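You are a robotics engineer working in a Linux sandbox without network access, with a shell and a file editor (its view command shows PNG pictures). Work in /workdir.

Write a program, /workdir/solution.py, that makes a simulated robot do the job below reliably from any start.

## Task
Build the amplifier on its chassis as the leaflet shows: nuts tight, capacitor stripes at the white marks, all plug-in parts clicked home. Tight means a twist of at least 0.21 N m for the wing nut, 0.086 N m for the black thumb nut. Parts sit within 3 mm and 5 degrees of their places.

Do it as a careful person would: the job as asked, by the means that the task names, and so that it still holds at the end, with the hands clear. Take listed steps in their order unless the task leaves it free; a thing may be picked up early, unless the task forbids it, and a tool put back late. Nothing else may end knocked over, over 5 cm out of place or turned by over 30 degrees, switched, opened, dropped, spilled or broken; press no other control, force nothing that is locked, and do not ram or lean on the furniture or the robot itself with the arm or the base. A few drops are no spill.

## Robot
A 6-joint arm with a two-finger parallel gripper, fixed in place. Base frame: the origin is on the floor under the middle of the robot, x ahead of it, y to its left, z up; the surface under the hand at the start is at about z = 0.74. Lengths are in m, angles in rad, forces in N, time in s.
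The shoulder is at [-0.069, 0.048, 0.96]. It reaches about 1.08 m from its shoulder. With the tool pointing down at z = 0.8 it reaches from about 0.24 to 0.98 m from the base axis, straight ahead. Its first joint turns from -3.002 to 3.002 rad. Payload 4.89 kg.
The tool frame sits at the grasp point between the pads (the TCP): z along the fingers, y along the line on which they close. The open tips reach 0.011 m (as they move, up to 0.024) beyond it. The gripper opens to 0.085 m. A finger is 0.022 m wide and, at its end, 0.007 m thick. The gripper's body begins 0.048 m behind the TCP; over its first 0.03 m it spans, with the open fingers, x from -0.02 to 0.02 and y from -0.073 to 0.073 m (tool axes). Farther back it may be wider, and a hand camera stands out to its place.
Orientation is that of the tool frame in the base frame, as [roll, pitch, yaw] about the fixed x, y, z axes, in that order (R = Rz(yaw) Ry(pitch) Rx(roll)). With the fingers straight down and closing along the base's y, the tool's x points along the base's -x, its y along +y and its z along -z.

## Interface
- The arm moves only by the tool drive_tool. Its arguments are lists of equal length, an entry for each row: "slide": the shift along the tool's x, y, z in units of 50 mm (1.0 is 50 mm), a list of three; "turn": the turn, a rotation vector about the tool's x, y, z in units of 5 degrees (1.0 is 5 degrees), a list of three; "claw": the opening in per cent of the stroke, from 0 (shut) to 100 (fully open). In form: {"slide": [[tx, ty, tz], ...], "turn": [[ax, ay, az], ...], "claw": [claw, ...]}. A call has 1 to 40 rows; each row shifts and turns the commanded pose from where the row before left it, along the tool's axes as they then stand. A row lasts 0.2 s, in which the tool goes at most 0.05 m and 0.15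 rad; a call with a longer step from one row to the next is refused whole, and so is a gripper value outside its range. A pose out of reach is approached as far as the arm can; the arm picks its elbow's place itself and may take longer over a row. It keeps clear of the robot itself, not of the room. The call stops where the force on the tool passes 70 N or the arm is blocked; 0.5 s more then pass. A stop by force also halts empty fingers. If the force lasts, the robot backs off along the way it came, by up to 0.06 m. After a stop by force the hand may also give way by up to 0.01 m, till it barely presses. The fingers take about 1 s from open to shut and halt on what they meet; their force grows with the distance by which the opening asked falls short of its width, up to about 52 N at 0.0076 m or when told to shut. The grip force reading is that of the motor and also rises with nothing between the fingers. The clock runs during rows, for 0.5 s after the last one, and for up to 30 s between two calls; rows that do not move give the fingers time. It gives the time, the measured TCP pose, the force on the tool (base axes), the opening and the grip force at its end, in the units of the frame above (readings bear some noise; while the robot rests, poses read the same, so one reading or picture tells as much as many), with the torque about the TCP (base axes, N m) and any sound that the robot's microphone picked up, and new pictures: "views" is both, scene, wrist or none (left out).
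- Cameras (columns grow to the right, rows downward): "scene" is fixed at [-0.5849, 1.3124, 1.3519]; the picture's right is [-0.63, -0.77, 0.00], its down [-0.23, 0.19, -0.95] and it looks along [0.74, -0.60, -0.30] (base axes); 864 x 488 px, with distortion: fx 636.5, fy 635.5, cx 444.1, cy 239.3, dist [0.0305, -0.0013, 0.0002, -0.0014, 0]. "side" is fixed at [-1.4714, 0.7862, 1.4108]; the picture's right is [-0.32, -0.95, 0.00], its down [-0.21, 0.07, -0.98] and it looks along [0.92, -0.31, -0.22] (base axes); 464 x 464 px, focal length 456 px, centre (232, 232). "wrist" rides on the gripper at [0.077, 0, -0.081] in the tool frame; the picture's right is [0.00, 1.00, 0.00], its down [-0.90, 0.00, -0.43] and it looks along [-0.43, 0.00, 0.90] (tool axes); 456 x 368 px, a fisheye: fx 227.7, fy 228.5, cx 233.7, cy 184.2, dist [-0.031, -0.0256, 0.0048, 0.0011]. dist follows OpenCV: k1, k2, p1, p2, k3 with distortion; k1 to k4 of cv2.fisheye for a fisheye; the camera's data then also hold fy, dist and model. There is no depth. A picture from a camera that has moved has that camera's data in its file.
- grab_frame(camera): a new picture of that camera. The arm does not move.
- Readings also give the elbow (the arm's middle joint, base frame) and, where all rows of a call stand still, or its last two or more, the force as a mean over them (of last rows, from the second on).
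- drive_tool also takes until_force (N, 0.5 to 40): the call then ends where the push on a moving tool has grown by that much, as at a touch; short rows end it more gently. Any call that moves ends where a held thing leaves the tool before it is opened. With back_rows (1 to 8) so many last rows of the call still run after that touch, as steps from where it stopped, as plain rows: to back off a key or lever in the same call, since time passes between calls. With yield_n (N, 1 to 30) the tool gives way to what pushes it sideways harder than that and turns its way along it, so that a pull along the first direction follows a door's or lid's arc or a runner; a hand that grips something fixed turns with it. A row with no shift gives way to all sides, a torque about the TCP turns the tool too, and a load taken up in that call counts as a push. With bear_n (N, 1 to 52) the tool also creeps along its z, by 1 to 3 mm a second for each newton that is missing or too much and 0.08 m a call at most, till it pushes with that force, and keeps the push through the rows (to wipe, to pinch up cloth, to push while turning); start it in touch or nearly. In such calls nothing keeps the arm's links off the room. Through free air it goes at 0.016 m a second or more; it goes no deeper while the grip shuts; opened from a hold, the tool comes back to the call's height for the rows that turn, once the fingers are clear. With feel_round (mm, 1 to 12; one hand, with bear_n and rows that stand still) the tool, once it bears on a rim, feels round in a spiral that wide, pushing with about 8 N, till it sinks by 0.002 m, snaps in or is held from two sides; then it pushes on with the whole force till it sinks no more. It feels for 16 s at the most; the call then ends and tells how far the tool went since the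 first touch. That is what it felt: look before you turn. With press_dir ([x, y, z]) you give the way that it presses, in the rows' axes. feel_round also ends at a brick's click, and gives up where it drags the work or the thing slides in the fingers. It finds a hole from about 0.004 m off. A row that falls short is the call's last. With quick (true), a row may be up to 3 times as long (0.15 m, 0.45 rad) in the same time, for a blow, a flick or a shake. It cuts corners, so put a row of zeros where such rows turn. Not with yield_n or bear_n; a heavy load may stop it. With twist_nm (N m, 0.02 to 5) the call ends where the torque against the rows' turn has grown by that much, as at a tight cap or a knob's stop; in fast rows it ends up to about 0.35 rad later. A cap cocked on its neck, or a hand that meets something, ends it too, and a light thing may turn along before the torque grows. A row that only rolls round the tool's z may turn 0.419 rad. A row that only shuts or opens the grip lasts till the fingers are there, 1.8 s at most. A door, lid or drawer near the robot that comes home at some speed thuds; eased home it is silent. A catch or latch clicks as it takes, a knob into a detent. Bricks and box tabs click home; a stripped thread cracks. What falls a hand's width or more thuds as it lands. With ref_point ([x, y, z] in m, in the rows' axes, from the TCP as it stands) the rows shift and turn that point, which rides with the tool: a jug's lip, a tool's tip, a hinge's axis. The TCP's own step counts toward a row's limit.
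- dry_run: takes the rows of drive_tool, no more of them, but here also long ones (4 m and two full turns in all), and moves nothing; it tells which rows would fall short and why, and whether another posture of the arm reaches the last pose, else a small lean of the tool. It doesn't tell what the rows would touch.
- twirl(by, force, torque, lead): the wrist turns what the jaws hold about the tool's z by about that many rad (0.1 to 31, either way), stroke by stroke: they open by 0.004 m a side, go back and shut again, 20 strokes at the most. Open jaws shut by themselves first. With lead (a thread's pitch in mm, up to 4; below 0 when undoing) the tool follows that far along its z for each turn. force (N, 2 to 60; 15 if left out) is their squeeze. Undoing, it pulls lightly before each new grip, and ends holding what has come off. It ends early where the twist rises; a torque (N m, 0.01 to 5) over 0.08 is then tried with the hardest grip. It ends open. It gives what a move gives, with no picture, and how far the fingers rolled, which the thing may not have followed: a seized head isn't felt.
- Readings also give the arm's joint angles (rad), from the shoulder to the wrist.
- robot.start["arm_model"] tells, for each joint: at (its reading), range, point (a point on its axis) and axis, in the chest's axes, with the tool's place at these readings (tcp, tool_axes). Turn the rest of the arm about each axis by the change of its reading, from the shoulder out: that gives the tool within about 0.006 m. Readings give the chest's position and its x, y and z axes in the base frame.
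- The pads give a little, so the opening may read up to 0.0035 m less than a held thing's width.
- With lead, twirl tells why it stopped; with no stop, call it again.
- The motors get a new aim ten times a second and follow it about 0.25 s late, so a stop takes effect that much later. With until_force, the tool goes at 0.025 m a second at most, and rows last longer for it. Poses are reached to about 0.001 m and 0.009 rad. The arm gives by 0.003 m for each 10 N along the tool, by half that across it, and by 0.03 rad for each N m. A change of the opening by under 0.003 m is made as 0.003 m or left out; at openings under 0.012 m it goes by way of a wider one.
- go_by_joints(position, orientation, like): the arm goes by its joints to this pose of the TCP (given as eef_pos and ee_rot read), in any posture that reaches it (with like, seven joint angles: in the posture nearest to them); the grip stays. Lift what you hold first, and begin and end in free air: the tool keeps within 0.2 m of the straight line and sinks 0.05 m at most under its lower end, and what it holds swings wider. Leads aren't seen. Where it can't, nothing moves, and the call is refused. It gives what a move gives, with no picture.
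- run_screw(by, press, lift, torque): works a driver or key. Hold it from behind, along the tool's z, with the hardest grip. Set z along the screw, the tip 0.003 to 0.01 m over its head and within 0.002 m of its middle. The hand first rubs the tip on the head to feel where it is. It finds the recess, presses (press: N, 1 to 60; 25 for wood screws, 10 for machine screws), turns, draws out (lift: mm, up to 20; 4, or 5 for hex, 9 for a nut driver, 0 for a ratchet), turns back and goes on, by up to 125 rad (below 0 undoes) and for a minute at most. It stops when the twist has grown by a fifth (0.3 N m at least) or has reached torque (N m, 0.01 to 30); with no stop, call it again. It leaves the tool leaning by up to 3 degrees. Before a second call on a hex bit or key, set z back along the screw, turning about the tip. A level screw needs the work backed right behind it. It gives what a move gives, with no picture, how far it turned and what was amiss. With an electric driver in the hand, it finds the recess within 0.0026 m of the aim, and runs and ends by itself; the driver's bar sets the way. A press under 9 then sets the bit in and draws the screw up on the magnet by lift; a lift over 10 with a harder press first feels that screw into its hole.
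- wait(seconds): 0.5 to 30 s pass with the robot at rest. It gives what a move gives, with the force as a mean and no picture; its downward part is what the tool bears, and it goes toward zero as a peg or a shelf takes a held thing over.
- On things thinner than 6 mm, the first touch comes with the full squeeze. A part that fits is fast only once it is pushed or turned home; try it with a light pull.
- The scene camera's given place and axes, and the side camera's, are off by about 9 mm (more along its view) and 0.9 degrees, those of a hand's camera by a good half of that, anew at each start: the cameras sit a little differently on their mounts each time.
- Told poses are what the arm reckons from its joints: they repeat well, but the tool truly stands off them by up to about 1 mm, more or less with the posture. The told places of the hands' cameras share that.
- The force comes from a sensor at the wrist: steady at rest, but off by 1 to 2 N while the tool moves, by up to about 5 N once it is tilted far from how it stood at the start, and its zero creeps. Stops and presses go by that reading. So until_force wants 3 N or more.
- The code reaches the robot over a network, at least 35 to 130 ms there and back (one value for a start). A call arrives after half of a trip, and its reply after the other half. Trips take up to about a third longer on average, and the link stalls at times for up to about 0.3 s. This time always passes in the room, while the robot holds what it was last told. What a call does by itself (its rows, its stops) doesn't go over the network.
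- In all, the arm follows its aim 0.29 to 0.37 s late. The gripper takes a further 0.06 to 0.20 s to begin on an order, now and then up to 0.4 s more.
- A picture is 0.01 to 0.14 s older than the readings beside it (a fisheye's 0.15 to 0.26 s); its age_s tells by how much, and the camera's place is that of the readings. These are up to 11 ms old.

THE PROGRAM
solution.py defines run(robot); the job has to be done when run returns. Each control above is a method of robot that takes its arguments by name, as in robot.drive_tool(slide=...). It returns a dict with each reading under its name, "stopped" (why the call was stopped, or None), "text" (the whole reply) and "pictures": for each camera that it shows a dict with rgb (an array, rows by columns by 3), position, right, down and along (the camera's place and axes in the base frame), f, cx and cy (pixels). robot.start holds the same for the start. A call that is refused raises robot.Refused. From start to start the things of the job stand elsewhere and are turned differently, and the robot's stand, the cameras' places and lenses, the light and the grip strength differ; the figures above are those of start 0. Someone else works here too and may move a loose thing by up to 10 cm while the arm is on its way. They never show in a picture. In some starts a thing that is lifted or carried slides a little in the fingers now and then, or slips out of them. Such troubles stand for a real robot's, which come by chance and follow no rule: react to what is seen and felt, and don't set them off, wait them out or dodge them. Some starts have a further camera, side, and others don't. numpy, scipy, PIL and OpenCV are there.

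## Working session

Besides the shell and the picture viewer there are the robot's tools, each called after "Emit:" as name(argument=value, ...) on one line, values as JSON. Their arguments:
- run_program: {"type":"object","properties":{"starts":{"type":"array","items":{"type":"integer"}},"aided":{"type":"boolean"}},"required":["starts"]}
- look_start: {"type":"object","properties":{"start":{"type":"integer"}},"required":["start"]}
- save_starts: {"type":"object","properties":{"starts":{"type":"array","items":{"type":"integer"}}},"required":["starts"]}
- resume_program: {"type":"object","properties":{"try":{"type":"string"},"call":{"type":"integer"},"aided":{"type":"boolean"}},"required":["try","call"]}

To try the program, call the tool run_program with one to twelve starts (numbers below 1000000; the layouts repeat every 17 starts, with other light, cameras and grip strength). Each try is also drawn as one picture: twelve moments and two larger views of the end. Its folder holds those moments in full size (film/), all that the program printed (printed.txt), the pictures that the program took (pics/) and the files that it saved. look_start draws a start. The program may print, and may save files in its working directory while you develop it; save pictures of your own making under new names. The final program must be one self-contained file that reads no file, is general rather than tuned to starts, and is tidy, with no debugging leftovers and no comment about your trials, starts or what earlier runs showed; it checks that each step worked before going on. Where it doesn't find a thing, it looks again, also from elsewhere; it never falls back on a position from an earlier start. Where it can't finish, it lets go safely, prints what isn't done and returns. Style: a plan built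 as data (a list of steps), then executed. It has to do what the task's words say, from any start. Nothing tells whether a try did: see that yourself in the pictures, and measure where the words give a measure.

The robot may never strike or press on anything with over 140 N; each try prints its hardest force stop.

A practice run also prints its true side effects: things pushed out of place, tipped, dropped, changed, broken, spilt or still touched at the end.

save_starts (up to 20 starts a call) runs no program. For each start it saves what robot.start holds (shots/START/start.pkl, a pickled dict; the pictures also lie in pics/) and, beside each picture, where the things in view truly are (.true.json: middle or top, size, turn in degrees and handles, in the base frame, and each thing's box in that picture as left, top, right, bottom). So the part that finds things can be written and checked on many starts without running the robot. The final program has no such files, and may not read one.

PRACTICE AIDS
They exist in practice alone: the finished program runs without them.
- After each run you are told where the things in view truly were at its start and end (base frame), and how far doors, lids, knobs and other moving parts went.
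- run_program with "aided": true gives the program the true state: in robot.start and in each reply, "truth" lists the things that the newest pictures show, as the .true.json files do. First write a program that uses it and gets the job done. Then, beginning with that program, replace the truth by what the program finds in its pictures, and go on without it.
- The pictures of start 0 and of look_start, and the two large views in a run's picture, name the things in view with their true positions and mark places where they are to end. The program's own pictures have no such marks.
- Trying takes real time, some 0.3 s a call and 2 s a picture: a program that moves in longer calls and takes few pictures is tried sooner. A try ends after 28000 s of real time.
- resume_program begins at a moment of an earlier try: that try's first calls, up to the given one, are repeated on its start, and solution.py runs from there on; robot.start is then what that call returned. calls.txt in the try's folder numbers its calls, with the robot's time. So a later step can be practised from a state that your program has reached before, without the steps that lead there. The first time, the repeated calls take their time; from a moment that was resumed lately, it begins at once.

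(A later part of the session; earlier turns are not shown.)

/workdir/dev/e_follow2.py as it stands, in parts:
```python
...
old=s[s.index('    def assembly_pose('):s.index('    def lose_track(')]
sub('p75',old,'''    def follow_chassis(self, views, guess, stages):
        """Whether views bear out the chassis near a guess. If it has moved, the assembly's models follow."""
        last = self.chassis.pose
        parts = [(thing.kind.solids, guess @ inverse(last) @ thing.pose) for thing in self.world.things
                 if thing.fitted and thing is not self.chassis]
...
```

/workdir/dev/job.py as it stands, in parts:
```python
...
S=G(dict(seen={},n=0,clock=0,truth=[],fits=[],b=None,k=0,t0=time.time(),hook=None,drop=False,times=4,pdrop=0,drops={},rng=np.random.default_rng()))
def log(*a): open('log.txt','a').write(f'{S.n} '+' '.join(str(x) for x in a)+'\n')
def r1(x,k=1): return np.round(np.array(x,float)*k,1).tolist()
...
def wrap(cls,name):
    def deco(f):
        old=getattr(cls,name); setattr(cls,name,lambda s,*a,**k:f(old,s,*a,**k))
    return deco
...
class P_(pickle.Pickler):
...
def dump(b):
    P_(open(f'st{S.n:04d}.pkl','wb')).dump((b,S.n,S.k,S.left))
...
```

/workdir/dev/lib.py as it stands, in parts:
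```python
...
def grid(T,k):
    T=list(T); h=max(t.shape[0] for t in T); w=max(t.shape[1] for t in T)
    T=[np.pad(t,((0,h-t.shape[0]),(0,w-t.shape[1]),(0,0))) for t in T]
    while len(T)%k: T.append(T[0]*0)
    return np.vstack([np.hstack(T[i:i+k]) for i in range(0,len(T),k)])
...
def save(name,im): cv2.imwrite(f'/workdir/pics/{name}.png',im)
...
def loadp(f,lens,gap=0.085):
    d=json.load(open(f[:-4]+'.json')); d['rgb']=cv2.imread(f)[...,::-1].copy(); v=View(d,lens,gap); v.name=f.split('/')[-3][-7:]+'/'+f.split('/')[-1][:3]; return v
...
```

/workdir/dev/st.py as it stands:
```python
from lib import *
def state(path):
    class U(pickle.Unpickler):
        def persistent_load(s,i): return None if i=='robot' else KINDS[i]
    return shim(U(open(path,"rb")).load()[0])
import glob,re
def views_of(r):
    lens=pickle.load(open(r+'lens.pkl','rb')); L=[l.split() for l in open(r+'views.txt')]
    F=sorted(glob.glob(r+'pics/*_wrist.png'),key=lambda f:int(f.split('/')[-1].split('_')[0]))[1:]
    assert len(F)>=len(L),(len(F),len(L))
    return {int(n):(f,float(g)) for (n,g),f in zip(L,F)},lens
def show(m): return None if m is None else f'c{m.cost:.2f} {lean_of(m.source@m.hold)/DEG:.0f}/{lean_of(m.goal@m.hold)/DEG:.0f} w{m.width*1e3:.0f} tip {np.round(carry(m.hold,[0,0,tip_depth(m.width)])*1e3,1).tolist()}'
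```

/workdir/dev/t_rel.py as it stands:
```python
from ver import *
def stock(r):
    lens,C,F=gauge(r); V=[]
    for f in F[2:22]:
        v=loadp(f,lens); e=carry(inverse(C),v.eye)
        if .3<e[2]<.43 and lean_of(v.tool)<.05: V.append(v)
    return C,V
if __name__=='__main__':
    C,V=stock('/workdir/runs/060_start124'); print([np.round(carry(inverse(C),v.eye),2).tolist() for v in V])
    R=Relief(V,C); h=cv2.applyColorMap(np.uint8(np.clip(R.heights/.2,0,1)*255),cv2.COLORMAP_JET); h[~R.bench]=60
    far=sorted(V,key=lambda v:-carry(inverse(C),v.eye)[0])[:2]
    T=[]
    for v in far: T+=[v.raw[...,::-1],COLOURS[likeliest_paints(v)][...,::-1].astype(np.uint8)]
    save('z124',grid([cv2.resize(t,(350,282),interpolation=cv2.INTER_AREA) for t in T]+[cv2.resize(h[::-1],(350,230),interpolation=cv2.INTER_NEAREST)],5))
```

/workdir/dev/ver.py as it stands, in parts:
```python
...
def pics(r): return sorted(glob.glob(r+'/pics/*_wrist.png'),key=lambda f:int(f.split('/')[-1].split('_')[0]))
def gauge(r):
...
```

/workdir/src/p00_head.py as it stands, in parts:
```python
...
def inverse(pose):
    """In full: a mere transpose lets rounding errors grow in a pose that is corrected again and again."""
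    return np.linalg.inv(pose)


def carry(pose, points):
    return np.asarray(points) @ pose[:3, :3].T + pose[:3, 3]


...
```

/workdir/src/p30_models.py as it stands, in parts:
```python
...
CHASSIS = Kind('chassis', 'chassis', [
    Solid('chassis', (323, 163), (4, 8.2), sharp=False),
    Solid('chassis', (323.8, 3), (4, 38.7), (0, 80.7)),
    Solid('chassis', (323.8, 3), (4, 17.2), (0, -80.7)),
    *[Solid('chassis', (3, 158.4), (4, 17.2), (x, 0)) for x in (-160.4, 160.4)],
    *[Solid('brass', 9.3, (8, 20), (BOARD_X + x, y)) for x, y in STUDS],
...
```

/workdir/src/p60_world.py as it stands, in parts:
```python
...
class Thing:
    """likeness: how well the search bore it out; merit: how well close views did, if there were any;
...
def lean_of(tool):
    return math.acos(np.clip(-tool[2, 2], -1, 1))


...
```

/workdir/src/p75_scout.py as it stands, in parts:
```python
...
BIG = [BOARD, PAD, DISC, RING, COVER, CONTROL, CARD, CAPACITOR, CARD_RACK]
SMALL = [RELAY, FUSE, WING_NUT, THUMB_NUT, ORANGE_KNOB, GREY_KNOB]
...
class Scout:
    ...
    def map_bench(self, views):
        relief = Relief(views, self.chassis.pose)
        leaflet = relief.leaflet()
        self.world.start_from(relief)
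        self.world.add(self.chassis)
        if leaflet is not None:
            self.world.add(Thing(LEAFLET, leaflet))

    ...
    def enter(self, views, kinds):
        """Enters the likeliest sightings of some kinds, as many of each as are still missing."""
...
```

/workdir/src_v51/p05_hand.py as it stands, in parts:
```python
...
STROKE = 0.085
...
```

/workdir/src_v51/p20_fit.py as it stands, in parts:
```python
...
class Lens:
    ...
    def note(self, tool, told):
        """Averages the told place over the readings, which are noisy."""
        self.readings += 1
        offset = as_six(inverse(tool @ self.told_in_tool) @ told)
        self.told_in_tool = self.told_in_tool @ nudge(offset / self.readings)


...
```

```bash
cd /workdir; cat > solution.py <<'E'
import sys; sys.path.insert(0,'/workdir/dev')
import job
from job import *
def run(robot):
    S.times=3
    job.run(robot,upto=4)
E
cd dev; python - <<'E'
from ver import *
F=pics('/workdir/runs/060_start127'); print(len(F),[f.split('/')[-1].split('_')[0] for f in F][-260:])
E
cat ../runs/060_start127/printed.txt; cat ../runs/060_start132/printed.txt
```

```text
400 ['1281', '1284', '1286', '1288', '1290', '1292', '1313', '1315', '1317', '1320', '1330', '1346', '1348', '1350', '1352', '1354', '1356', '1358', '1360', '1362', '1364', '1366', '1368', '1370', '1372', '1374', '1376', '1378', '1381', '1383', '1385', '1387', '1389', '1391', '1393', '1395', '1398', '1400', '1402', '1404', '1406', '1408', '1410', '1412', '1414', '1416', '1418', '1420', '1422', '1424', '1426', '1428', '1430', '1432', '1434', '1437', '1439', '1441', '1443', '1445', '1447', '1449', '1451', '1453', '1455', '1457', '1459', '1461', '1463', '1467', '1469', '1471', '1473', '1475', '1477', '1479', '1481', '1483', '1485', '1487', '1489',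 '1491', '1493', '1495', '1497', '1499', '1501', '1503', '1505', '1507', '1509', '1511', '1513', '1515', '1517', '1519', '1522', '1524', '1526', '1528', '1530', '1532', '1534', '1536', '1538', '1540', '1542', '1545', '1547', '1549', '1552', '1554', '1556', '1558', '1560', '1562', '1564', '1566', '1568', '1570', '1572', '1574', '1576', '1578', '1580', '1582', '1584', '1586', '1588', '1590', '1592', '1594', '1596', '1598', '1600', '1602', '1604', '1607', '1609', '1611', '1613', '1615', '1617', '1619', '1621', '1624', '1626', '1628', '1630', '1632', '1634', '1637', '1639', '1641', '1643', '1645', '1647', '1649', '1651', '1653', '1655', '1657', '1659', '1661', '1663', '1665', '1667', '1669', '1671', '1673', '1675', '1677', '1679', '1681', '1683', '1685', '1687', '1689', '1692', '1694', '1696', '1698', '1700', '1702', '1705', '1707', '1709', '1711', '1713', '1715', '1717', '1719', '1722', '1724', '1726', '1728', '1730', '1732', '1734', '1736', '1738', '1740', '1742', '1744', '1746', '1748', '1750', '1752', '1754', '1756', '1758', '1760', '1762', '1764', '1766', '1768', '1770', '1772', '1774', '1777', '1779', '1781', '1783', '1785', '1787', '1790', '1792', '1794', '1796', '1798', '1800', '1802', '1804', '1807', '1809', '1811', '1813', '1815', '1817', '1819', '1821', '1823', '1825', '1827', '1829', '1831', '1833', '1835', '1837', '1839', '1841', '1843', '1845', '1847', '1849', '1851', '1853', '1855', '1857', '1859']
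Done: rubber pad on the bolt.
Done: ring transformer on the pad.
Done: clamp disc on the transformer.
Done: wing nut.
Done: main board on the studs.
Done: back thumb nut.
Done: front thumb nut.
Done: back fuse.
Done: front fuse.
Done: relay.
Done: fuse cover.
Done: back capacitor.
Done: front capacitor.
Done: left amplifier card.
Setback: no amplifier card is to be seen with room to grip it.
Setback: no amplifier card is to be seen with room to grip it.
Setback: no amplifier card is to be seen with room to grip it.
Setback: no amplifier card is to be seen with room to grip it.
Setback: no amplifier card is to be seen with room to grip it.
Setback: no amplifier card is to be seen with room to grip it.
Not done: right amplifier card, control board, left grey knob, middle grey knob, orange knob.
Done: rubber pad on the bolt.
Done: ring transformer on the pad.
Done: clamp disc on the transformer.
Done: wing nut.
Done: main board on the studs.
Done: back thumb nut.
Setback: no thumb nut is to be seen with room to grip it.
Setback: no thumb nut is to be seen with room to grip it.
Done: front thumb nut.
Done: back fuse.
Done: front fuse.
Setback: the relay stopped 5.9 mm over its seat.
Done: relay.
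Done: fuse cover.
Done: back capacitor.
Done: front capacitor.
Done: left amplifier card.
Done: right amplifier card.
Done: control board.
Done: left grey knob.
Done: middle grey knob.
Done: orange knob.
The amplifier is built.
```

Emit:
run_program(starts=[125], aided=true)

```text
start 125: the program ran to its end; ended at 657 s after 324 calls; force stops 0; side effects: none; picture: runs/061_start125/film.png
truly, at the start (base frame, m): rubber pad middle [0.283, 0.55, 0.762], turned -43.0 degrees; ring transformer middle [0.347, 0.223, 0.755], turned -62.0 degrees; clamp disc middle [0.342, 0.613, 0.762], turned -43.0 degrees; green main board middle [0.953, 0.202, 0.753], turned 36.0 degrees; wing nut middle [0.438, 0.542, 0.746], turned 54.0 degrees; black thumb nut middle [0.275, 0.432, 0.748], turned 148.0 degrees; black thumb nut middle [0.26, 0.63, 0.748], turned -56.0 degrees; white ceramic fuse middle [0.817, -0.05, 0.753], turned -64.0 degrees; yellow fuse cover middle [1.049, 0.034, 0.749], turned 12.0 degrees; blue relay middle [0.294, 0.365, 0.746], turned 59.0 degrees; striped capacitor middle [0.733, -0.091, 0.752], turned -112.0 degrees; striped capacitor middle [0.74, 0.06, 0.752], turned 67.0 degrees; red amplifier card middle [0.651, 0.027, 0.747], turned 54.0 degrees; red amplifier card middle [0.83, 0.062, 0.747], turned 73.0 degrees; blue control board middle [0.722, 0.202, 0.755], turned 128.0 degrees; grey ribbed knob middle [0.522, 0.102, 0.748], turned 146.0 degrees
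truly, at the end (base frame, m): rubber pad middle [0.475, 0.43, 0.75], turned -107.0 degrees; ring transformer middle [0.475, 0.43, 0.767], turned -32.0 degrees; clamp disc middle [0.475, 0.43, 0.784], turned -58.0 degrees; green main board middle [0.953, 0.202, 0.753], turned 36.0 degrees; wing nut middle [0.475, 0.429, 0.794], turned -88.0 degrees; black thumb nut middle [0.275, 0.432, 0.748], turned 148.0 degrees; black thumb nut middle [0.26, 0.63, 0.748], turned -56.0 degrees; yellow fuse cover middle [1.049, 0.034, 0.749], turned 12.0 degrees; blue relay middle [0.294, 0.365, 0.746], turned 59.0 degrees; striped capacitor middle [0.733, -0.091, 0.752], turned -112.0 degrees; striped capacitor middle [0.74, 0.06, 0.752], turned 67.0 degrees; red amplifier card middle [0.651, 0.027, 0.747], turned 54.0 degrees; red amplifier card middle [0.83, 0.062, 0.747], turned 73.0 degrees; blue control board middle [0.722, 0.202, 0.755], turned 128.0 degrees; grey ribbed knob middle [0.522, 0.102, 0.748], turned 146.0 degrees; orange ribbed knob middle [0.818, 0.249, 0.748], turned 89.0 degrees
```

```bash
cd /workdir; cut -c1-260 runs/061_start125/log.txt | tail -32; cd dev; python - <<'E'
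from ver import *
r='/workdir/runs/060_start125'
F=pics(r); print([f.split('/')[-1].split('_')[0] for f in F])
E
sed -n 205,300p ../runs/060_start125/calls.txt | cut -c1-150
```

```text
84   sink 40.9:-0 38.9:-0 36.7:-0 35.2:-0 33.0:-0 31.0:-0 28.8:-0 26.8:-0 24.6:-0 23.1:-0 20.8:-0 18.7:-0 16.8:-0 14.8:-0 13.0:-0 10.6:-0 8.9:-0 6.6:-0 4.9:-0 3.0:-1 1.0:-0 1.0:4 F [-0.7, -0.5, 4.4]
87 == ring transformer on the pad clock 192 real 157
98  examine ring transformer->ring transformer merit 1.36 at [-62.9, -236.5, 14.9] moved [-0.8, -1.9, -0.0] z [0.0, 0.0, 1.0]  | true ansformer d[0.1, 0.1, -0.0] tilt 0
98  take cost -1.00 lean 0/0 w58 tip [-0.0, 0.0, 24.0]
107    hover [-0.0, 0.1, -0.0] 0.77 last 0.76 gap 0.0564 F [-0.5, -0.3, -3.5]
111   hold [0.1, -0.1, -0.0] [-0.0, 0.1, -0.0] 0.69 [1.2, -0.0, -0.8] [-0.1, 1.7, 0.0] 0.72 | true ansformer d[0.0, 1.0, 0.1] tilt 0
112   lined up: off [0.1, 0.2] [-3.7, 2.6, 4.5]
112   base [-0.2, 0.0, -0.0] 0.47
136   sink 39.0:-0 37.0:-0 34.8:-0 32.9:0 31.1:-0 29.2:-0 27.2:-0 25.2:-0 23.2:-0 21.1:-0 19.0:0 16.8:-0 15.0:-0 13.0:-0 10.9:-0 8.9:-0 6.8:-0 5.1:-0 2.7:-0 0.8:-0 -0.1:3 -0.1:7 F [-0.9, 0.6, 4.4]
141 == clamp disc on the transformer clock 294 real 237
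151  examine clamp disc->clamp disc merit 1.21 at [-341.4, 36.4, 22.0] moved [0.4, -0.0, -0.0] z [-0.0, -0.0, 1.0]  | true lamp disc d[-0.2, 0.2, 0.0] tilt 0
151  take cost -1.00 lean 0/0 w48 tip [-0.0, 0.0, 6.0]
160    hover [-0.1, 0.0, -0.0] 0.49 last 0.58 gap 0.0481 F [-0.7, -0.5, -1.3]
164   hold [0.5, -0.0, 0.4] [-0.0, 0.1, -0.0] 0.67 [0.3, -0.1, 0.7] [0.1, -0.3, 0.0] 0.66 | true lamp disc d[-0.2, 0.4, -0.2] tilt 0
165   lined up: off [-0.5, -0.3] [0.4, 0.9, -4.3]
165   base [-0.4, 0.0, 0.0] 0.57
174   sink 11.2:-0 8.8:0 6.6:-0 5.5:-0 3.3:0 1.2:0 0.4:3 0.3:7 F [-1.4, -1.4, 6.7]
179 == wing nut clock 367 real 302
189  examine wing nut->wing nut merit 0.78 at [-223.0, 55.1, 6.0] moved [0.2, 1.2, -0.0] z [-0.0, 1.0, -0.0]  | true wing nut d[0.7, 1.2, 0.0] tilt 90
189  take cost -0.02 lean 15/60 w32 tip [0.0, -2.7, 10.7]
198    hover [0.1, -0.1, -0.0] 0.25 last 0.35 gap 0.032 F [0.0, 0.1, 0.2]
207   sink -0.9:-0 -1.8:0 -3.0:0 -4.2:0 -5.2:0 -5.4:3 F [1.0, -2.6, 0.3]
216  examine wing nut->wing nut merit 0.48 at [-236.9, 51.0, 7.9] moved [-0.9, 2.4, -1.1] z [-0.0, 0.0, 1.0]  | true wing nut d[0.0, 1.2, -0.1] tilt 0
216  take cost -0.98 lean 0/0 w32 tip [0.0, -0.0, 6.5]
225    hover [-0.0, -0.1, -0.0] 0.14 last 0.27 gap 0.032 F [-0.2, -0.6, 0.1]
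228   hold [0.3, 0.1, -0.0] [0.0, 0.1, 0.0] 0.35 [0.1, -0.0, 0.5] [-0.0, 2.3, -0.1] 0.36 | true wing nut d[0.4, 0.1, 0.0] tilt 0
229   lined up: off [-0.0, 0.3] [-2.0, -3.6, 0.7]
229   base [0.4, 0.0, -0.0] 0.56
233   sink 7.1:-0 5.7:2 5.7:5 F [-0.9, -1.0, 5.6]
238   span [-90.0, 90.0]
321   strokes 21 Q0.00 Q0.05 Q0.03 Q0.03 Q0.04 Q0.03 Q0.05 Q0.03 Q0.02 Q0.03 Q0.05 Q0.05 Q-0.32! 0.29 0.41 0.46 0.44 0.45 0.58 0.55 0.61 F [-3.8, -0.7, 0.2]
321   turned (np.float64(38.4), True) twists [-0.0, 0.3, 0.3, 0.35] 4 gap 0.0032
['000', '004', '006', '009', '011', '014', '016', '019', '021', '024', '026', '029', '032', '034', '037', '039', '042', '045', '048', '050', '053', '055', '058', '061', '074', '112', '115', '117', '119', '123', '125', '138', '172', '174', '177', '179', '181', '184', '196', '211', '213', '215', '217', '220', '222', '225', '227', '230', '232', '234', '236', '239', '241', '243', '264', '266', '268', '271', '293', '295', '297', '300', '321', '323', '325', '327', '337', '339', '341', '343', '367', '369', '371', '373', '396', '398', '400', '403', '425', '427', '430', '432', '455', '457', '459', '461', '484', '486', '488', '490', '514', '516', '518', '520', '522', '525', '547', '549', '551', '554', '576', '578', '580', '582', '606', '608', '610', '613', '635', '637', '639', '641', '664', '666', '668', '670', '694', '696', '698', '700', '702', '704', '727', '729', '731', '733', '755', '758', '760', '762', '784', '786', '788', '790', '813', '815', '817', '819', '842', '844', '846', '848', '871', '873', '875', '877', '880', '882', '904', '906', '908', '910', '933', '935', '937', '939', '961', '963', '965', '968', '990', '992', '994', '996', '1017', '1019', '1021', '1024']
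205 441.1 s drive_tool
206 441.3 s grab_frame
207 449.1 s drive_tool
208 449.2 s grab_frame
209 450.3 s drive_tool
210 453.3 s drive_tool
211 454.9 s drive_tool
212 456.2 s drive_tool
213 457.6 s drive_tool
214 459.7 s drive_tool
215 461.3 s drive_tool
216 466.3 s drive_tool
217 469.1 s drive_tool
218 470.5 s drive_tool
219 472.1 s drive_tool
220 473.6 s drive_tool
221 475.2 s drive_tool
222 476.8 s drive_tool
223 478.7 s drive_tool
224 480.1 s drive_tool
225 481.7 s drive_tool
226 487.7 s drive_tool
227 487.9 s grab_frame
228 492.8 s drive_tool
229 493.0 s grab_frame
230 500.3 s drive_tool
231 500.4 s grab_frame
232 505.4 s drive_tool
233 505.6 s grab_frame
234 506.6 s drive_tool
235 509.6 s drive_tool
236 511.2 s drive_tool
237 512.8 s drive_tool
238 514.2 s drive_tool
239 516.2 s drive_tool
240 517.8 s drive_tool
241 523.0 s drive_tool
242 525.8 s drive_tool
243 527.2 s drive_tool
244 528.8 s drive_tool
245 530.4 s drive_tool
246 532.0 s drive_tool
247 533.6 s drive_tool
248 535.1 s drive_tool
249 536.8 s drive_tool
250 538.1 s drive_tool
251 539.5 s drive_tool
252 541.1 s drive_tool
253 547.4 s drive_tool
254 547.5 s grab_frame
255 552.5 s drive_tool
256 552.7 s grab_frame
257 559.9 s drive_tool
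258 560.1 s grab_frame
259 565.9 s drive_tool
260 566.1 s grab_frame
261 567.3 s drive_tool
262 570.3 s drive_tool
263 571.9 s drive_tool
264 573.2 s drive_tool
265 574.6 s drive_tool
266 576.6 s drive_tool
267 578.2 s drive_tool
268 583.2 s drive_tool
269 586.2 s drive_tool
270 587.5 s drive_tool
271 589.1 s drive_tool
272 590.7 s drive_tool
273 592.3 s drive_tool
274 593.9 s drive_tool
275 595.5 s drive_tool
276 597.4 s drive_tool
277 598.5 s drive_tool
278 600.1 s drive_tool
279 606.4 s drive_tool
280 606.5 s grab_frame
281 611.7 s drive_tool
282 611.8 s grab_frame
283 619.1 s drive_tool
284 619.2 s grab_frame
285 623.7 s drive_tool
286 623.8 s grab_frame
287 624.9 s drive_tool
288 627.9 s drive_tool
289 629.7 s drive_tool
290 631.2 s drive_tool
291 632.6 s drive_tool
292 634.5 s drive_tool
293 638.2 s drive_tool
294 642.5 s drive_tool
295 643.0 s grab_frame
296 648.0 s drive_tool
297 648.1 s grab_frame
298 655.0 s drive_tool
299 655.1 s grab_frame
300 662.5 s drive_tool
```

```bash
cd /workdir/dev; python - <<'E'
from ver import *
r='/workdir/runs/060_start125'
T=[]
for n in (211,213,215,217,220,222,236,239,241,243,264,266,268,271,293,295,297,300,321,323,325,327,337,339,341,343,367,369,371,373):
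    f=f'{r}/pics/{n:03d}_wrist.png'; im=cv2.imread(f)[40:250,130:340]; im=cv2.resize(im,None,fx=1.1,fy=1.1,interpolation=cv2.INTER_CUBIC); im=(255*(im/255.)**.8).astype(np.uint8); cv2.putText(im,str(n),(3,14),0,.5,(255,255,0),1); T.append(im)
save('sheet',grid(T,6))
E
```

```text
(no output)
```

View /workdir/pics/sheet.png

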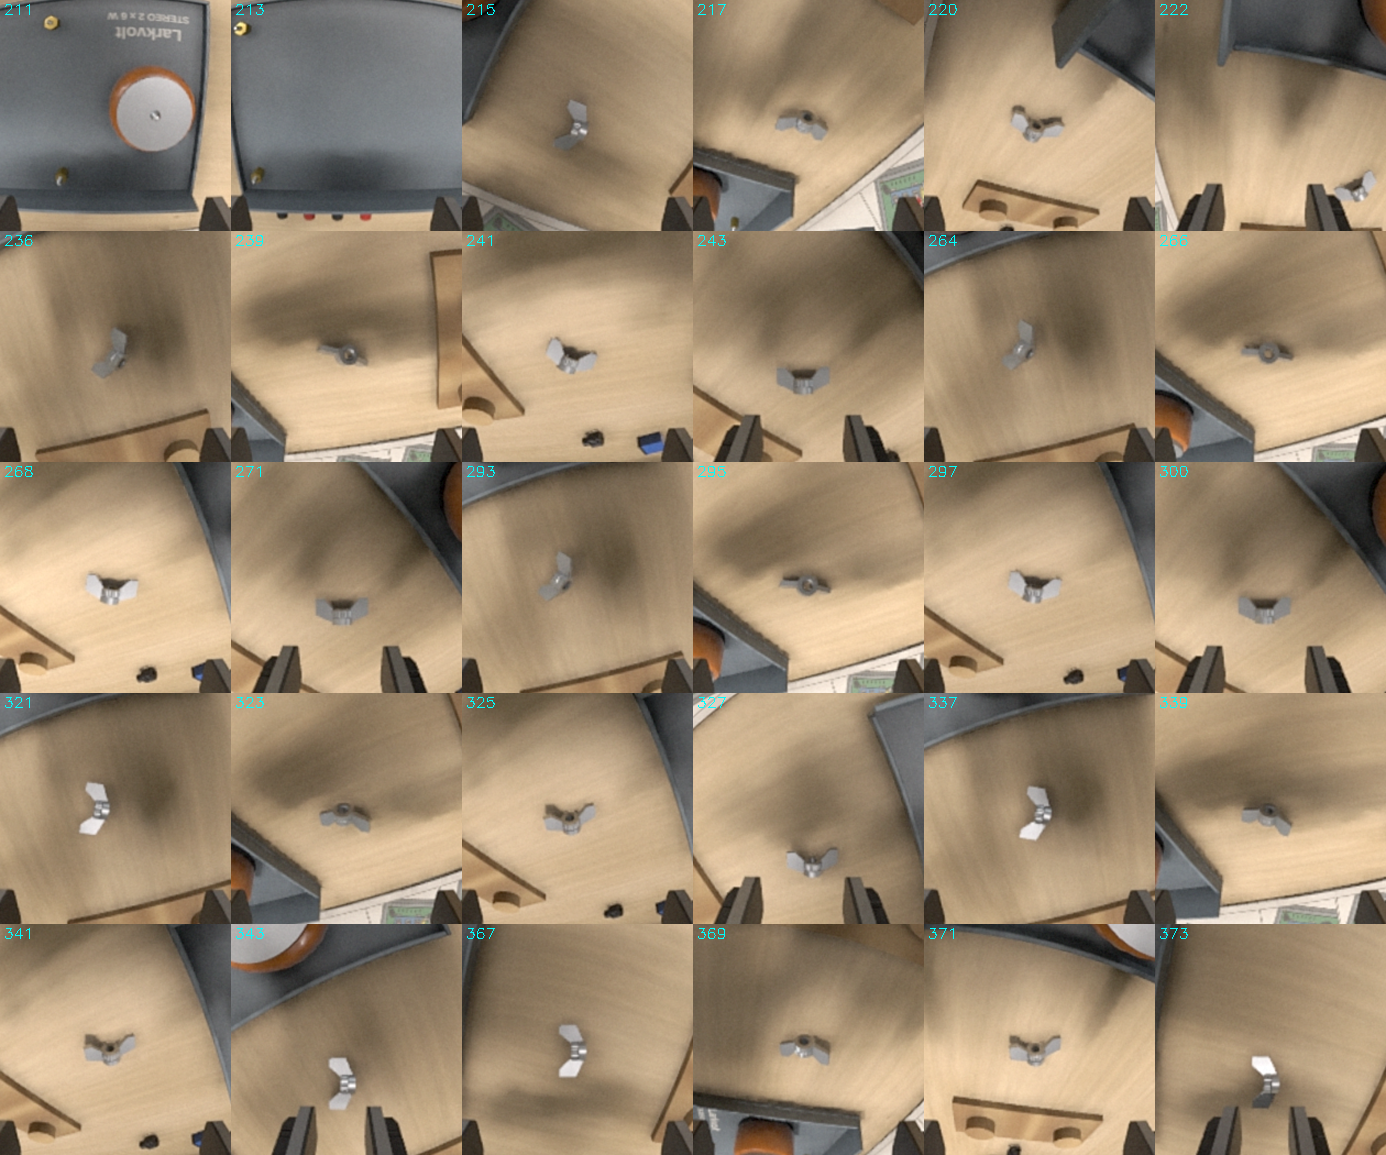

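```bash
cd /workdir; sed -n 60,159p src/p40_arm.py; grep -n grab runs/060_start125/calls.txt | sed -n 38,50p; grep -n "def shim" -A8 dev/lib.py
```

```text
        pitch = fourth - second - third
        axis = math.cos(pitch) * out + math.sin(pitch) * Z
        centre = root + self.wrist * axis
        along = math.cos(fifth) * side + math.sin(fifth) * np.cross(side, axis)
        across = -math.cos(sixth) * axis - math.sin(sixth) * np.cross(along, axis)
        pose = shift(*(centre + self.hand * along))
        pose[:3, :3] = np.array([across, np.cross(along, across), along]).T
        return np.array([elbow, end, root, centre]), pose

    def raised(self, angles, height):
        """The posture after lifting the tool from the shoulder, if the height is above zero."""
        swing = max(0, height) / length((self.chain(angles)[0][2] - self.base)[:2])
        return angles - swing * np.array([0, 1, 0, 1, 0, 0])

    @staticmethod
    def between(first, last, per_row=1):
        """Postures on the way from one to another, so many for each row that it takes."""
        rows = 1 + int(np.abs((last - first) / [0.045, 0.045, 0.08, 0.12, 0.12, 0.12]).max())
        return np.linspace(first, last, rows * per_row + 1)[1:]


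class Arm:
    """Drives the tool through poses in the base frame and keeps the newest readings."""

    def __init__(self, robot):
        self.robot = robot
        self.kinematics = Kinematics(robot.start)
        self.lens = Lens()
        self.heard, self.lost = '', False
        self.note(robot.start)
        self.aim = self.pose
        self.claw = min(100.0, 100 * self.gap / STROKE)

    def note(self, reply):
        self.reply = reply
        self.pose = shift(*reply['eef_pos'])
        self.pose[:3, :3] = Rotation.from_euler('xyz', reply['ee_rot']).as_matrix()
        self.gap = reply['finger_gap']
        self.force = np.array(reply.get('mean force', reply['ft_force']))
        self.twist = float(np.array(reply['torque']) @ -self.pose[:3, 2])
        self.heard += reply.get('heard') or ''
        self.stopped = reply['stopped']
        self.lost = self.lost or 'left the tool' in (self.stopped or '')

    def call(self, control, **arguments):
        try:
            self.note(control(**arguments))
        except self.robot.Refused as refusal:
            raise Setback(f'the robot refused a move: {refusal}') from refusal

    def follow(self, poses, pace=0.045, rest=0, loaded=False, **options):
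        """Goes through the poses by at most pace per row, then rests for some rows.

        Returns whether it got through. The rows count from the commanded pose, which the tool
        follows only to a step; unless it is loaded, the readings correct what is known of it.
        """
        rows, last = [], self.aim
        for pose in poses:
            move = as_six(inverse(last) @ pose)
            count = 1 + int(max(length(move[:3]) / pace, length(move[3:]) / (3.1 * pace)))
            stations = [last @ nudge(move * k / count) for k in range(count + 1)]
            rows += [as_six(inverse(a) @ b) for a, b in zip(stations, stations[1:])]
            last = pose
        rows = np.array(rows + [np.zeros(6)] * rest)
        for first in range(0, len(rows), 40):
            some = rows[first:first + 40]
            self.call(self.robot.drive_tool, slide=(some[:, :3] / 0.05).tolist(),
                      turn=(some[:, 3:] / (5 * DEG)).tolist(), claw=[self.claw] * len(some),
                      views='none', **options)
            if self.stopped:
                self.aim = self.pose
                return False
        self.aim = self.pose if 'bear_n' in options or 'yield_n' in options else last
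        if rest and not loaded:
            self.aim = self.pose @ nudge(np.clip(as_six(inverse(self.pose) @ self.aim),
                                                 -AIM_STEP, AIM_STEP))
        return True

    def go_exactly(self, pose):
        """A short way through the air by the joints, which the rows' steps do not blur."""
        angles = Rotation.from_matrix(pose[:3, :3]).as_euler('xyz')
        self.call(self.robot.go_by_joints, position=place_of(pose).tolist(), orientation=angles.tolist(),
                  like=list(self.reply['joint angles']))
        self.aim = self.pose if self.stopped else pose

    def grip(self, gap):
        self.claw, self.lost = float(np.clip(100 * gap / STROKE, 0, 100)), False
        self.follow([], rest=1, loaded=True)

    def steady_twist(self):
        twists = []
        for _ in range(5):
            self.follow([], rest=1, loaded=True)
            twists.append(self.twist)
        return float(np.mean(twists))

    def look(self):
        view = View(self.robot.grab_frame(camera='wrist')['pictures']['wrist'], self.lens, self.gap)
        self.lens.note(self.pose, view.told)
        return view
165:165 341.4 s grab_frame
179:179 362.5 s grab_frame
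181:181 365.2 s grab_frame
183:183 369.4 s grab_frame
185:185 374.8 s grab_frame
187:187 383.7 s grab_frame
189:189 392.4 s grab_frame
192:192 400.6 s grab_frame
194:194 403.4 s grab_frame
196:196 407.5 s grab_frame
198:198 412.8 s grab_frame
200:200 421.6 s grab_frame
202:202 428.8 s grab_frame
96:def shim(b):
97-    w=b.world
98-    if not hasattr(w,'claims'): w.claims,w.snags=[],[]; w.relief.surveyed=w.relief.heights.copy()
99-    return b
```

```bash
cd /workdir; cat > solution.py <<'E'
import sys; sys.path.insert(0,'/workdir/dev')
import job
from job import *
@wrap(Handler,'choose')
def _(old,s,*a):
    r=old(s,*a); t,V,m,st=r; log('  chose stops',st,'src z',r1(m.source[2,:3],100),'goal z',r1(m.goal[2,:3],100)); P_(open(f'ch{S.n:04d}.pkl','wb')).dump((S.b,V,t,m,a)); return r
def run(robot):
    S.times=2
    def hook(b):
        b.arm.note(robot.start); b.arm.aim=b.arm.pose; b.arm.claw=100*b.arm.gap/STROKE
    S.hook=hook
    job.run(robot,state='/workdir/runs/061_start125/st0179.pkl',upto=4)
E
```

```text
(no output)
```

Emit:
resume_program(try="060_start125", call=189, aided=true)

```text
start 125: the program ran to its end; ended at 1013 s after 281 calls; force stops 0; side effects: none; picture: runs/062_start125/film.png
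truly, at the start (base frame, m): rubber pad middle [0.283, 0.55, 0.762], turned -43.0 degrees; ring transformer middle [0.347, 0.223, 0.755], turned -62.0 degrees; clamp disc middle [0.342, 0.613, 0.762], turned -43.0 degrees; green main board middle [0.953, 0.202, 0.753], turned 36.0 degrees; wing nut middle [0.438, 0.542, 0.746], turned 54.0 degrees; black thumb nut middle [0.275, 0.432, 0.748], turned 148.0 degrees; black thumb nut middle [0.26, 0.63, 0.748], turned -56.0 degrees; white ceramic fuse middle [0.817, -0.05, 0.753], turned -64.0 degrees; yellow fuse cover middle [1.049, 0.034, 0.749], turned 12.0 degrees; blue relay middle [0.294, 0.365, 0.746], turned 59.0 degrees; striped capacitor middle [0.733, -0.091, 0.752], turned -112.0 degrees; striped capacitor middle [0.74, 0.06, 0.752], turned 67.0 degrees; red amplifier card middle [0.651, 0.027, 0.747], turned 54.0 degrees; red amplifier card middle [0.83, 0.062, 0.747], turned 73.0 degrees; blue control board middle [0.722, 0.202, 0.755], turned 128.0 degrees; grey ribbed knob middle [0.522, 0.102, 0.748], turned 146.0 degrees
truly, at the end (base frame, m): rubber pad middle [0.474, 0.43, 0.75], turned -92.0 degrees; ring transformer middle [0.474, 0.429, 0.767], turned -32.0 degrees; clamp disc middle [0.475, 0.43, 0.784], turned -58.0 degrees; green main board middle [0.953, 0.202, 0.753], turned 36.0 degrees; wing nut middle [0.474, 0.429, 0.794], turned 78.0 degrees; black thumb nut middle [0.275, 0.432, 0.748], turned 148.0 degrees; black thumb nut middle [0.26, 0.63, 0.748], turned -56.0 degrees; yellow fuse cover middle [1.049, 0.034, 0.749], turned 12.0 degrees; blue relay middle [0.294, 0.365, 0.746], turned 59.0 degrees; striped capacitor middle [0.733, -0.091, 0.752], turned -112.0 degrees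; striped capacitor middle [0.74, 0.06, 0.752], turned 67.0 degrees; red amplifier card middle [0.651, 0.027, 0.747], turned 54.0 degrees; red amplifier card middle [0.83, 0.062, 0.747], turned 73.0 degrees; blue control board middle [0.722, 0.202, 0.755], turned 128.0 degrees; grey ribbed knob middle [0.522, 0.102, 0.748], turned 146.0 degrees; orange ribbed knob middle [0.818, 0.249, 0.748], turned 89.0 degrees
227 the wing nut does not come up in the fingers.
```

```bash
cd /workdir; cut -c1-260 runs/062_start125/log.txt | tail -50; ls runs/062_start125
```

```text
179 == wing nut clock 0 real 241
189  enter 3 views wing nut [(0.52, [-251.1, -18.3, 6.0])] 0s
189  examine wing nut->wing nut merit -0.88 at [-222.2, 54.1, 6.0] moved [0.0, 0.0, 0.0] z [0.0, 1.0, 0.0] DOUBT 
195  examine wing nut->wing nut merit 0.45 at [-250.0, -17.1, 6.0] moved [1.6, 0.1, 0.0] z [0.0, 1.0, -0.0]  | true wing nut d[0.7, 1.1, 0.0] tilt 124
195   chose stops 1 src z [-0.0, -100.0, -0.0] goal z [0.0, -25.9, 96.6]
195  take cost 0.05 lean 15/60 w32 tip [0.0, 2.7, 10.7]
204    hover [-0.1, -0.2, 0.0] -0.02 last 0.23 gap 0.032 F [0.0, 0.2, 0.1]
210   sink -0.7:0 -1.6:0 -1.7:2 F [-0.2, -5.4, 1.0]
219  examine wing nut->wing nut merit 0.77 at [-228.5, -11.5, 6.1] moved [6.9, -1.7, -5.7] z [0.3, 1.0, 0.0]  | true wing nut d[-0.1, 0.9, 0.1] tilt 90
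219   chose stops 1 src z [-27.6, -96.1, 0.0] goal z [0.0, -50.0, 86.6]
219  take cost 2.14 lean 8/60 w32 tip [0.5, 3.5, 13.5]
225   stop: stopped in row 1: the held thing left the tool; the commande [-0.4, -0.7, 2.0] 0.0212
227 !! Setback: the wing nut does not come up in the fingers.
228 == wing nut clock 516 real 325
234  examine wing nut->wing nut merit 0.83 at [-225.7, -14.1, 5.2] moved [0.1, -3.8, -0.9] z [0.3, 1.0, -0.0]  | true wing nut d[0.0, 0.1, -0.8] tilt 90
234   chose stops 2 src z [-28.2, -95.9, -0.5] goal z [-27.6, -96.1, 0.0]
234  take cost 1.24 lean 1/1 w16 tip [1.2, 4.4, 8.0]
243    hover [0.1, 0.1, 0.0] 0.44 last 0.53 gap 0.0161 F [-0.3, -0.5, -0.6]
253   sink -1.1:0 -2.1:0 -3.1:0 -4.0:0 -5.2:-0 -5.6:1 -5.7:3 F [-0.2, -0.9, 2.9]
262  examine wing nut->wing nut merit 0.73 at [-234.1, -15.7, 5.0] moved [0.3, -0.3, 0.1] z [0.3, 1.0, 0.0]  | true wing nut d[-0.1, 0.8, -1.0] tilt 90
262   chose stops 2 src z [-28.6, -95.8, 1.4] goal z [-27.6, -96.1, 0.0]
262  take cost 1.44 lean 2/1 w16 tip [0.9, 3.4, 8.0]
271    hover [-0.1, 0.0, 0.0] 0.31 last 0.32 gap 0.0156 F [-0.5, -0.5, 0.1]
281   sink -0.9:-0 -1.9:-0 -2.9:-0 -4.0:-0 -5.0:-0 -5.3:1 -5.3:3 F [-0.6, -0.8, 3.0]
290  examine wing nut->wing nut merit 0.81 at [-234.8, -15.7, 5.3] moved [0.1, -0.4, 0.2] z [0.3, 1.0, -0.0]  | true wing nut d[0.4, 0.3, -0.7] tilt 90
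290   chose stops 2 src z [-28.8, -95.7, -1.5] goal z [-27.6, -96.1, 0.0]
290  take cost 1.43 lean 2/1 w16 tip [0.9, 3.4, 8.0]
299    hover [-0.0, 0.0, -0.0] 0.35 last 0.29 gap 0.0156 F [-0.2, -0.3, 0.0]
309   sink -0.9:-0 -2.1:-0 -2.9:-0 -3.9:-0 -5.1:-0 -5.7:1 -5.7:2 F [-0.5, -1.0, 2.6]
318  examine wing nut->wing nut merit 0.79 at [-233.9, -14.8, 6.1] moved [-0.3, -0.7, 1.1] z [0.3, 1.0, 0.0]  | true wing nut d[-0.3, 0.4, 0.1] tilt 90
318   chose stops 1 src z [-27.6, -96.1, 0.0] goal z [0.0, -50.0, 86.6]
318  take cost 2.03 lean 8/60 w32 tip [0.5, 3.5, 13.5]
327    hover [0.1, -0.1, -0.0] 0.25 last 0.41 gap 0.032 F [-0.3, -1.5, -0.3]
337   sink -1.2:-0 -2.2:-0 -3.1:-0 -4.4:-0 -5.2:-0 -5.9:1 -5.9:5 F [-0.2, -5.6, 3.5]
347  examine wing nut->wing nut merit 0.58 at [-239.8, -18.8, 7.9] moved [-6.9, 0.4, -2.1] z [0.0, -0.0, 1.0]  | true wing nut d[0.7, 0.7, -0.1] tilt 0
347   chose stops 0 src z [0.0, -0.0, 100.0] goal z [0.0, -0.0, 100.0]
347  take cost -0.99 lean 0/0 w32 tip [0.0, -0.0, 6.5]
356    hover [-0.1, -0.0, -0.0] 0.17 last 0.17 gap 0.032 F [-0.5, -0.9, -0.2]
359   hold [0.6, 0.0, -0.1] [0.0, 0.0, -0.1] 0.29 [0.0, -0.1, 1.0] [0.0, 2.9, -0.0] 0.33 | true wing nut d[-0.2, 0.2, 0.3] tilt 0
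360   lined up: off [-0.1, -0.2] [-0.4, -3.3, 1.7]
360   base [0.3, -0.0, -0.0] 0.51
364   sink 7.6:-0 5.1:-1 5.0:4 F [-1.3, -2.3, 4.2]
367   span [-90.0, 90.0]
457   strokes 23 Q0.06 Q0.03 Q0.01 Q0.03 Q0.04 Q0.04 Q0.02 Q0.01 Q0.03 Q0.03 Q0.02 Q0.05 Q0.24 0.21 0.28 0.30 0.31 0.35 0.49 0.45 0.57 0.59 0.65 F [-0.2, -0.8, 0.7]
457   turned (np.float64(38.6), True) twists [-0.0, 0.22, 0.29, 0.29, 0.34] 5 gap 0.0032
calls.txt
ch0195.pkl
ch0219.pkl
ch0234.pkl
ch0262.pkl
ch0290.pkl
ch0318.pkl
ch0347.pkl
ex0234.pkl
ex0262.pkl
ex0290.pkl
ex0318.pkl
ex0347.pkl
film
film.png
log.txt
o0189_exwingnut.jpg
o0195_exwingnut.jpg
o0219_exwingnut.jpg
o0234_exwingnut.jpg
o0262_exwingnut.jpg
o0290_exwingnut.jpg
o0318_exwingnut.jpg
o0347_exwingnut.jpg
o0359_holdwingnut.jpg
o0360_base.jpg
pics
printed.txt
solution.py
st0179.pkl
st0228.pkl
st0460.pkl
views.txt
```

```bash
cd /workdir/dev; python - <<'E'
from ver import *
r='/workdir/runs/060_start127'
F=pics(r); N=[int(f.split('/')[-1].split('_')[0]) for f in F]
print([n for n in N if n<1300][-50:])
T=[]
for f,n in zip(F,N):
    if 1275<=n<=1360:
        im=cv2.imread(f)[10:290,90:380]; im=cv2.resize(im,None,fx=.8,fy=.8,interpolation=cv2.INTER_AREA); im=(255*(im/255.)**.8).astype(np.uint8); cv2.putText(im,str(n),(3,14),0,.5,(255,255,0),1); T.append(im)
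save('sheet',grid(T[:24],6))
E
```

```text
[966, 968, 970, 994, 996, 998, 1001, 1023, 1025, 1027, 1030, 1040, 1083, 1085, 1087, 1089, 1091, 1093, 1104, 1143, 1145, 1147, 1149, 1151, 1153, 1174, 1177, 1179, 1182, 1192, 1210, 1212, 1214, 1216, 1218, 1220, 1241, 1243, 1245, 1248, 1259, 1275, 1277, 1279, 1281, 1284, 1286, 1288, 1290, 1292]
```

View /workdir/pics/sheet.png

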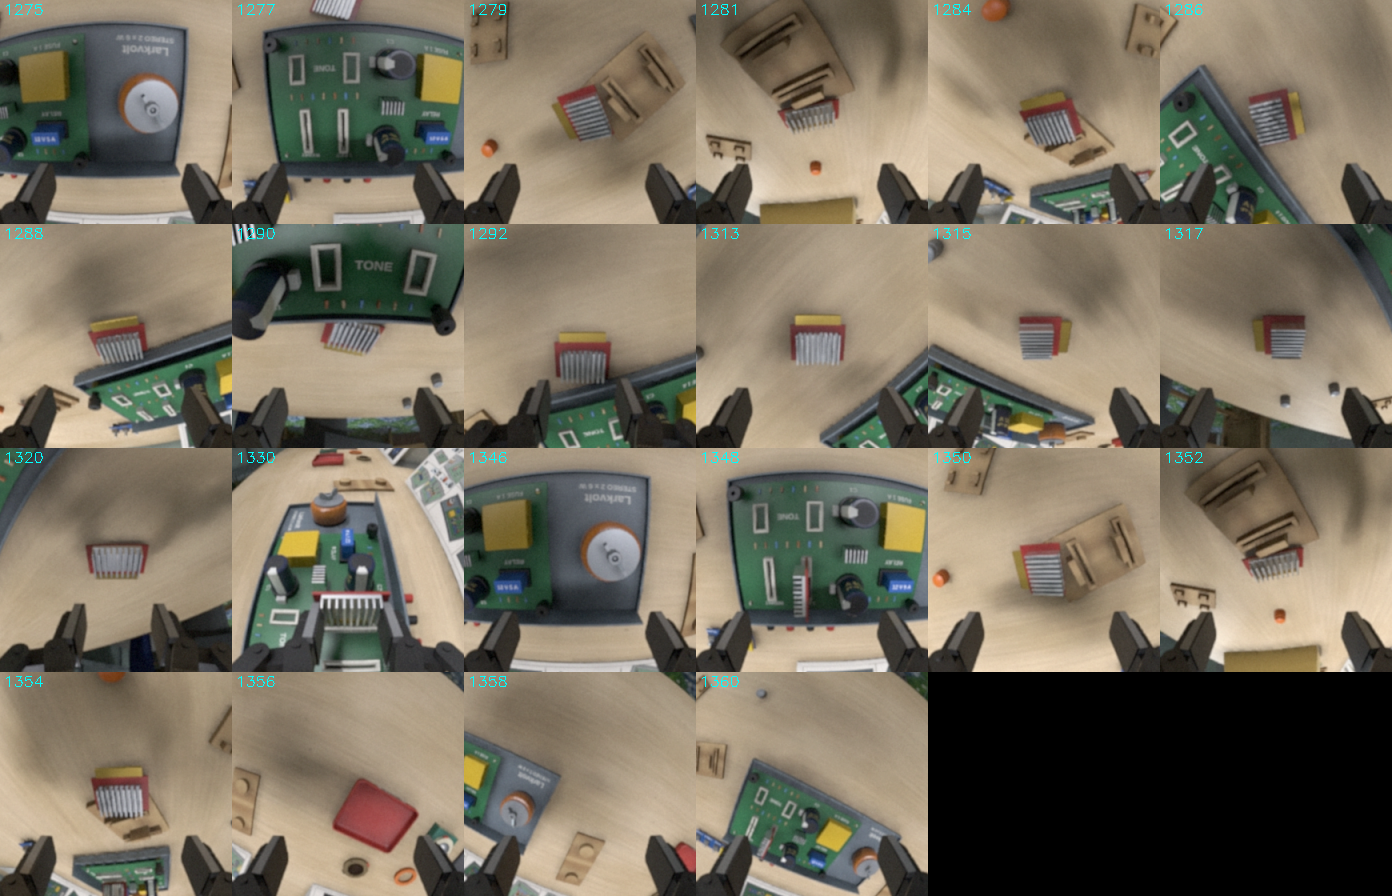

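```bash
cd /workdir; ls -d runs/*_start{8,25,42,59,76,93,110} 2>/dev/null; for r in $(ls -d runs/0[345]*_start{8,25,42,59,76,93} 2>/dev/null); do [ -f $r/log.txt ] && { echo $r; grep -A2 "examine amplifier" $r/log.txt | grep -v hover| cut -c1-220 | head -12; }; done; cat > dev/t_127.py <<'E'
from t_rel import *
r='/workdir/runs/060_start127'
lens,C,F=gauge(r); 
V=[]
for f in F[2:22]:
    v=loadp(f,lens); e=carry(inverse(C),v.eye)
    if .3<e[2]<.43 and lean_of(v.tool)<.05: V.append(v)
b=state('/workdir/runs/061_start125/st0179.pkl'); sc=b.scout
sc.chassis=Thing(CHASSIS,C,fitted=True); sc.map_bench(V)
for kinds in [[kind] for kind in BIG] + [SMALL]: sc.enter(V,kinds)
for t in b.world.things: print(t.kind.name,round(float(t.likeness),2),np.round(carry(inverse(C),t.middle)*1e3,1))
import job
job.P_(open('w127.pkl','wb')).dump((b,lens,C))
E
cd dev; time python t_127.py
```

```text
runs/009_start8
runs/034_start25
runs/036_start25
runs/040_start42
runs/041_start42
runs/043_start59
runs/046_start76
runs/048_start93
runs/058_start110
runs/040_start42
runs/041_start42
runs/043_start59
runs/048_start93
1184  examine amplifier card->amplifier card merit 0.80 at [84.2, -113.2, 7.1] moved [-3.7, 5.0, 0.0] z [1.0, 0.0, 0.0]  | true fier card d[-0.0, 1.7, -0.3] tilt 90
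1184  take cost -0.86 lean 0/0 w38 tip [2.0, 0.0, 30.0]
--
1214  examine amplifier card->amplifier card merit 1.04 at [76.9, -174.9, 7.1] moved [-2.5, 3.2, -0.4] z [1.0, 0.0, 0.0]  | true fier card d[0.4, 1.0, -0.3] tilt 90
1214  take cost -0.10 lean 30/60 w38 tip [6.7, 0.0, 27.4]
--
1249  examine amplifier card->amplifier card merit 0.56 at [311.8, -39.9, 12.6] moved [2.2, -0.1, 5.5] z [0.9, -0.1, 0.3]  | true fier card d[-0.4, 1.3, -0.8] tilt 73
1249  take cost 0.10 lean 58/15 w38 tip [12.0, 0.0, 16.8]
chassis 1.0 [-0.   5.8 28.5]
leaflet 1.0 [-115.2  285.   132.5]
main board 0.58 [361.1 232.1  13. ]
rubber pad 0.7 [-271.1   24.3   22. ]
clamp disc 0.66 [-280.7  108.5   22. ]
ring transformer 0.55 [-343.3 -204.    15. ]
fuse cover 0.66 [471.6 -34.1   9.2]
control board 0.37 [194.6 132.9  15.5]
amplifier card 0.46 [309.7 -37.8   7.1]
amplifier card 0.46 [  86.3 -113.     7.1]
capacitor 0.57 [358.6 -49.4  12.5]
capacitor 0.54 [348.9  66.1  12.5]
card rack 0.58 [254.5 -35.1  12. ]
orange knob 0.72 [411.3 -57.6   7.4]
grey knob 0.7 [ 180.7 -257.7    7.4]
grey knob 0.69 [ 203.3 -185.4    7.4]
thumb nut 0.64 [-196.2  -82.     7.6]
thumb nut 0.57 [-329.6 -106.9    7.6]
fuse 0.56 [ 335.1 -167.2   13.1]
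fuse 0.54 [ 351.4 -139.5   13.1]
relay 0.51 [-400.2  -93.1    6.4]
wing nut 0.49 [-186.   131.6    6. ]
real	0m18.050s
user	0m20.372s
sys	0m0.179s
```

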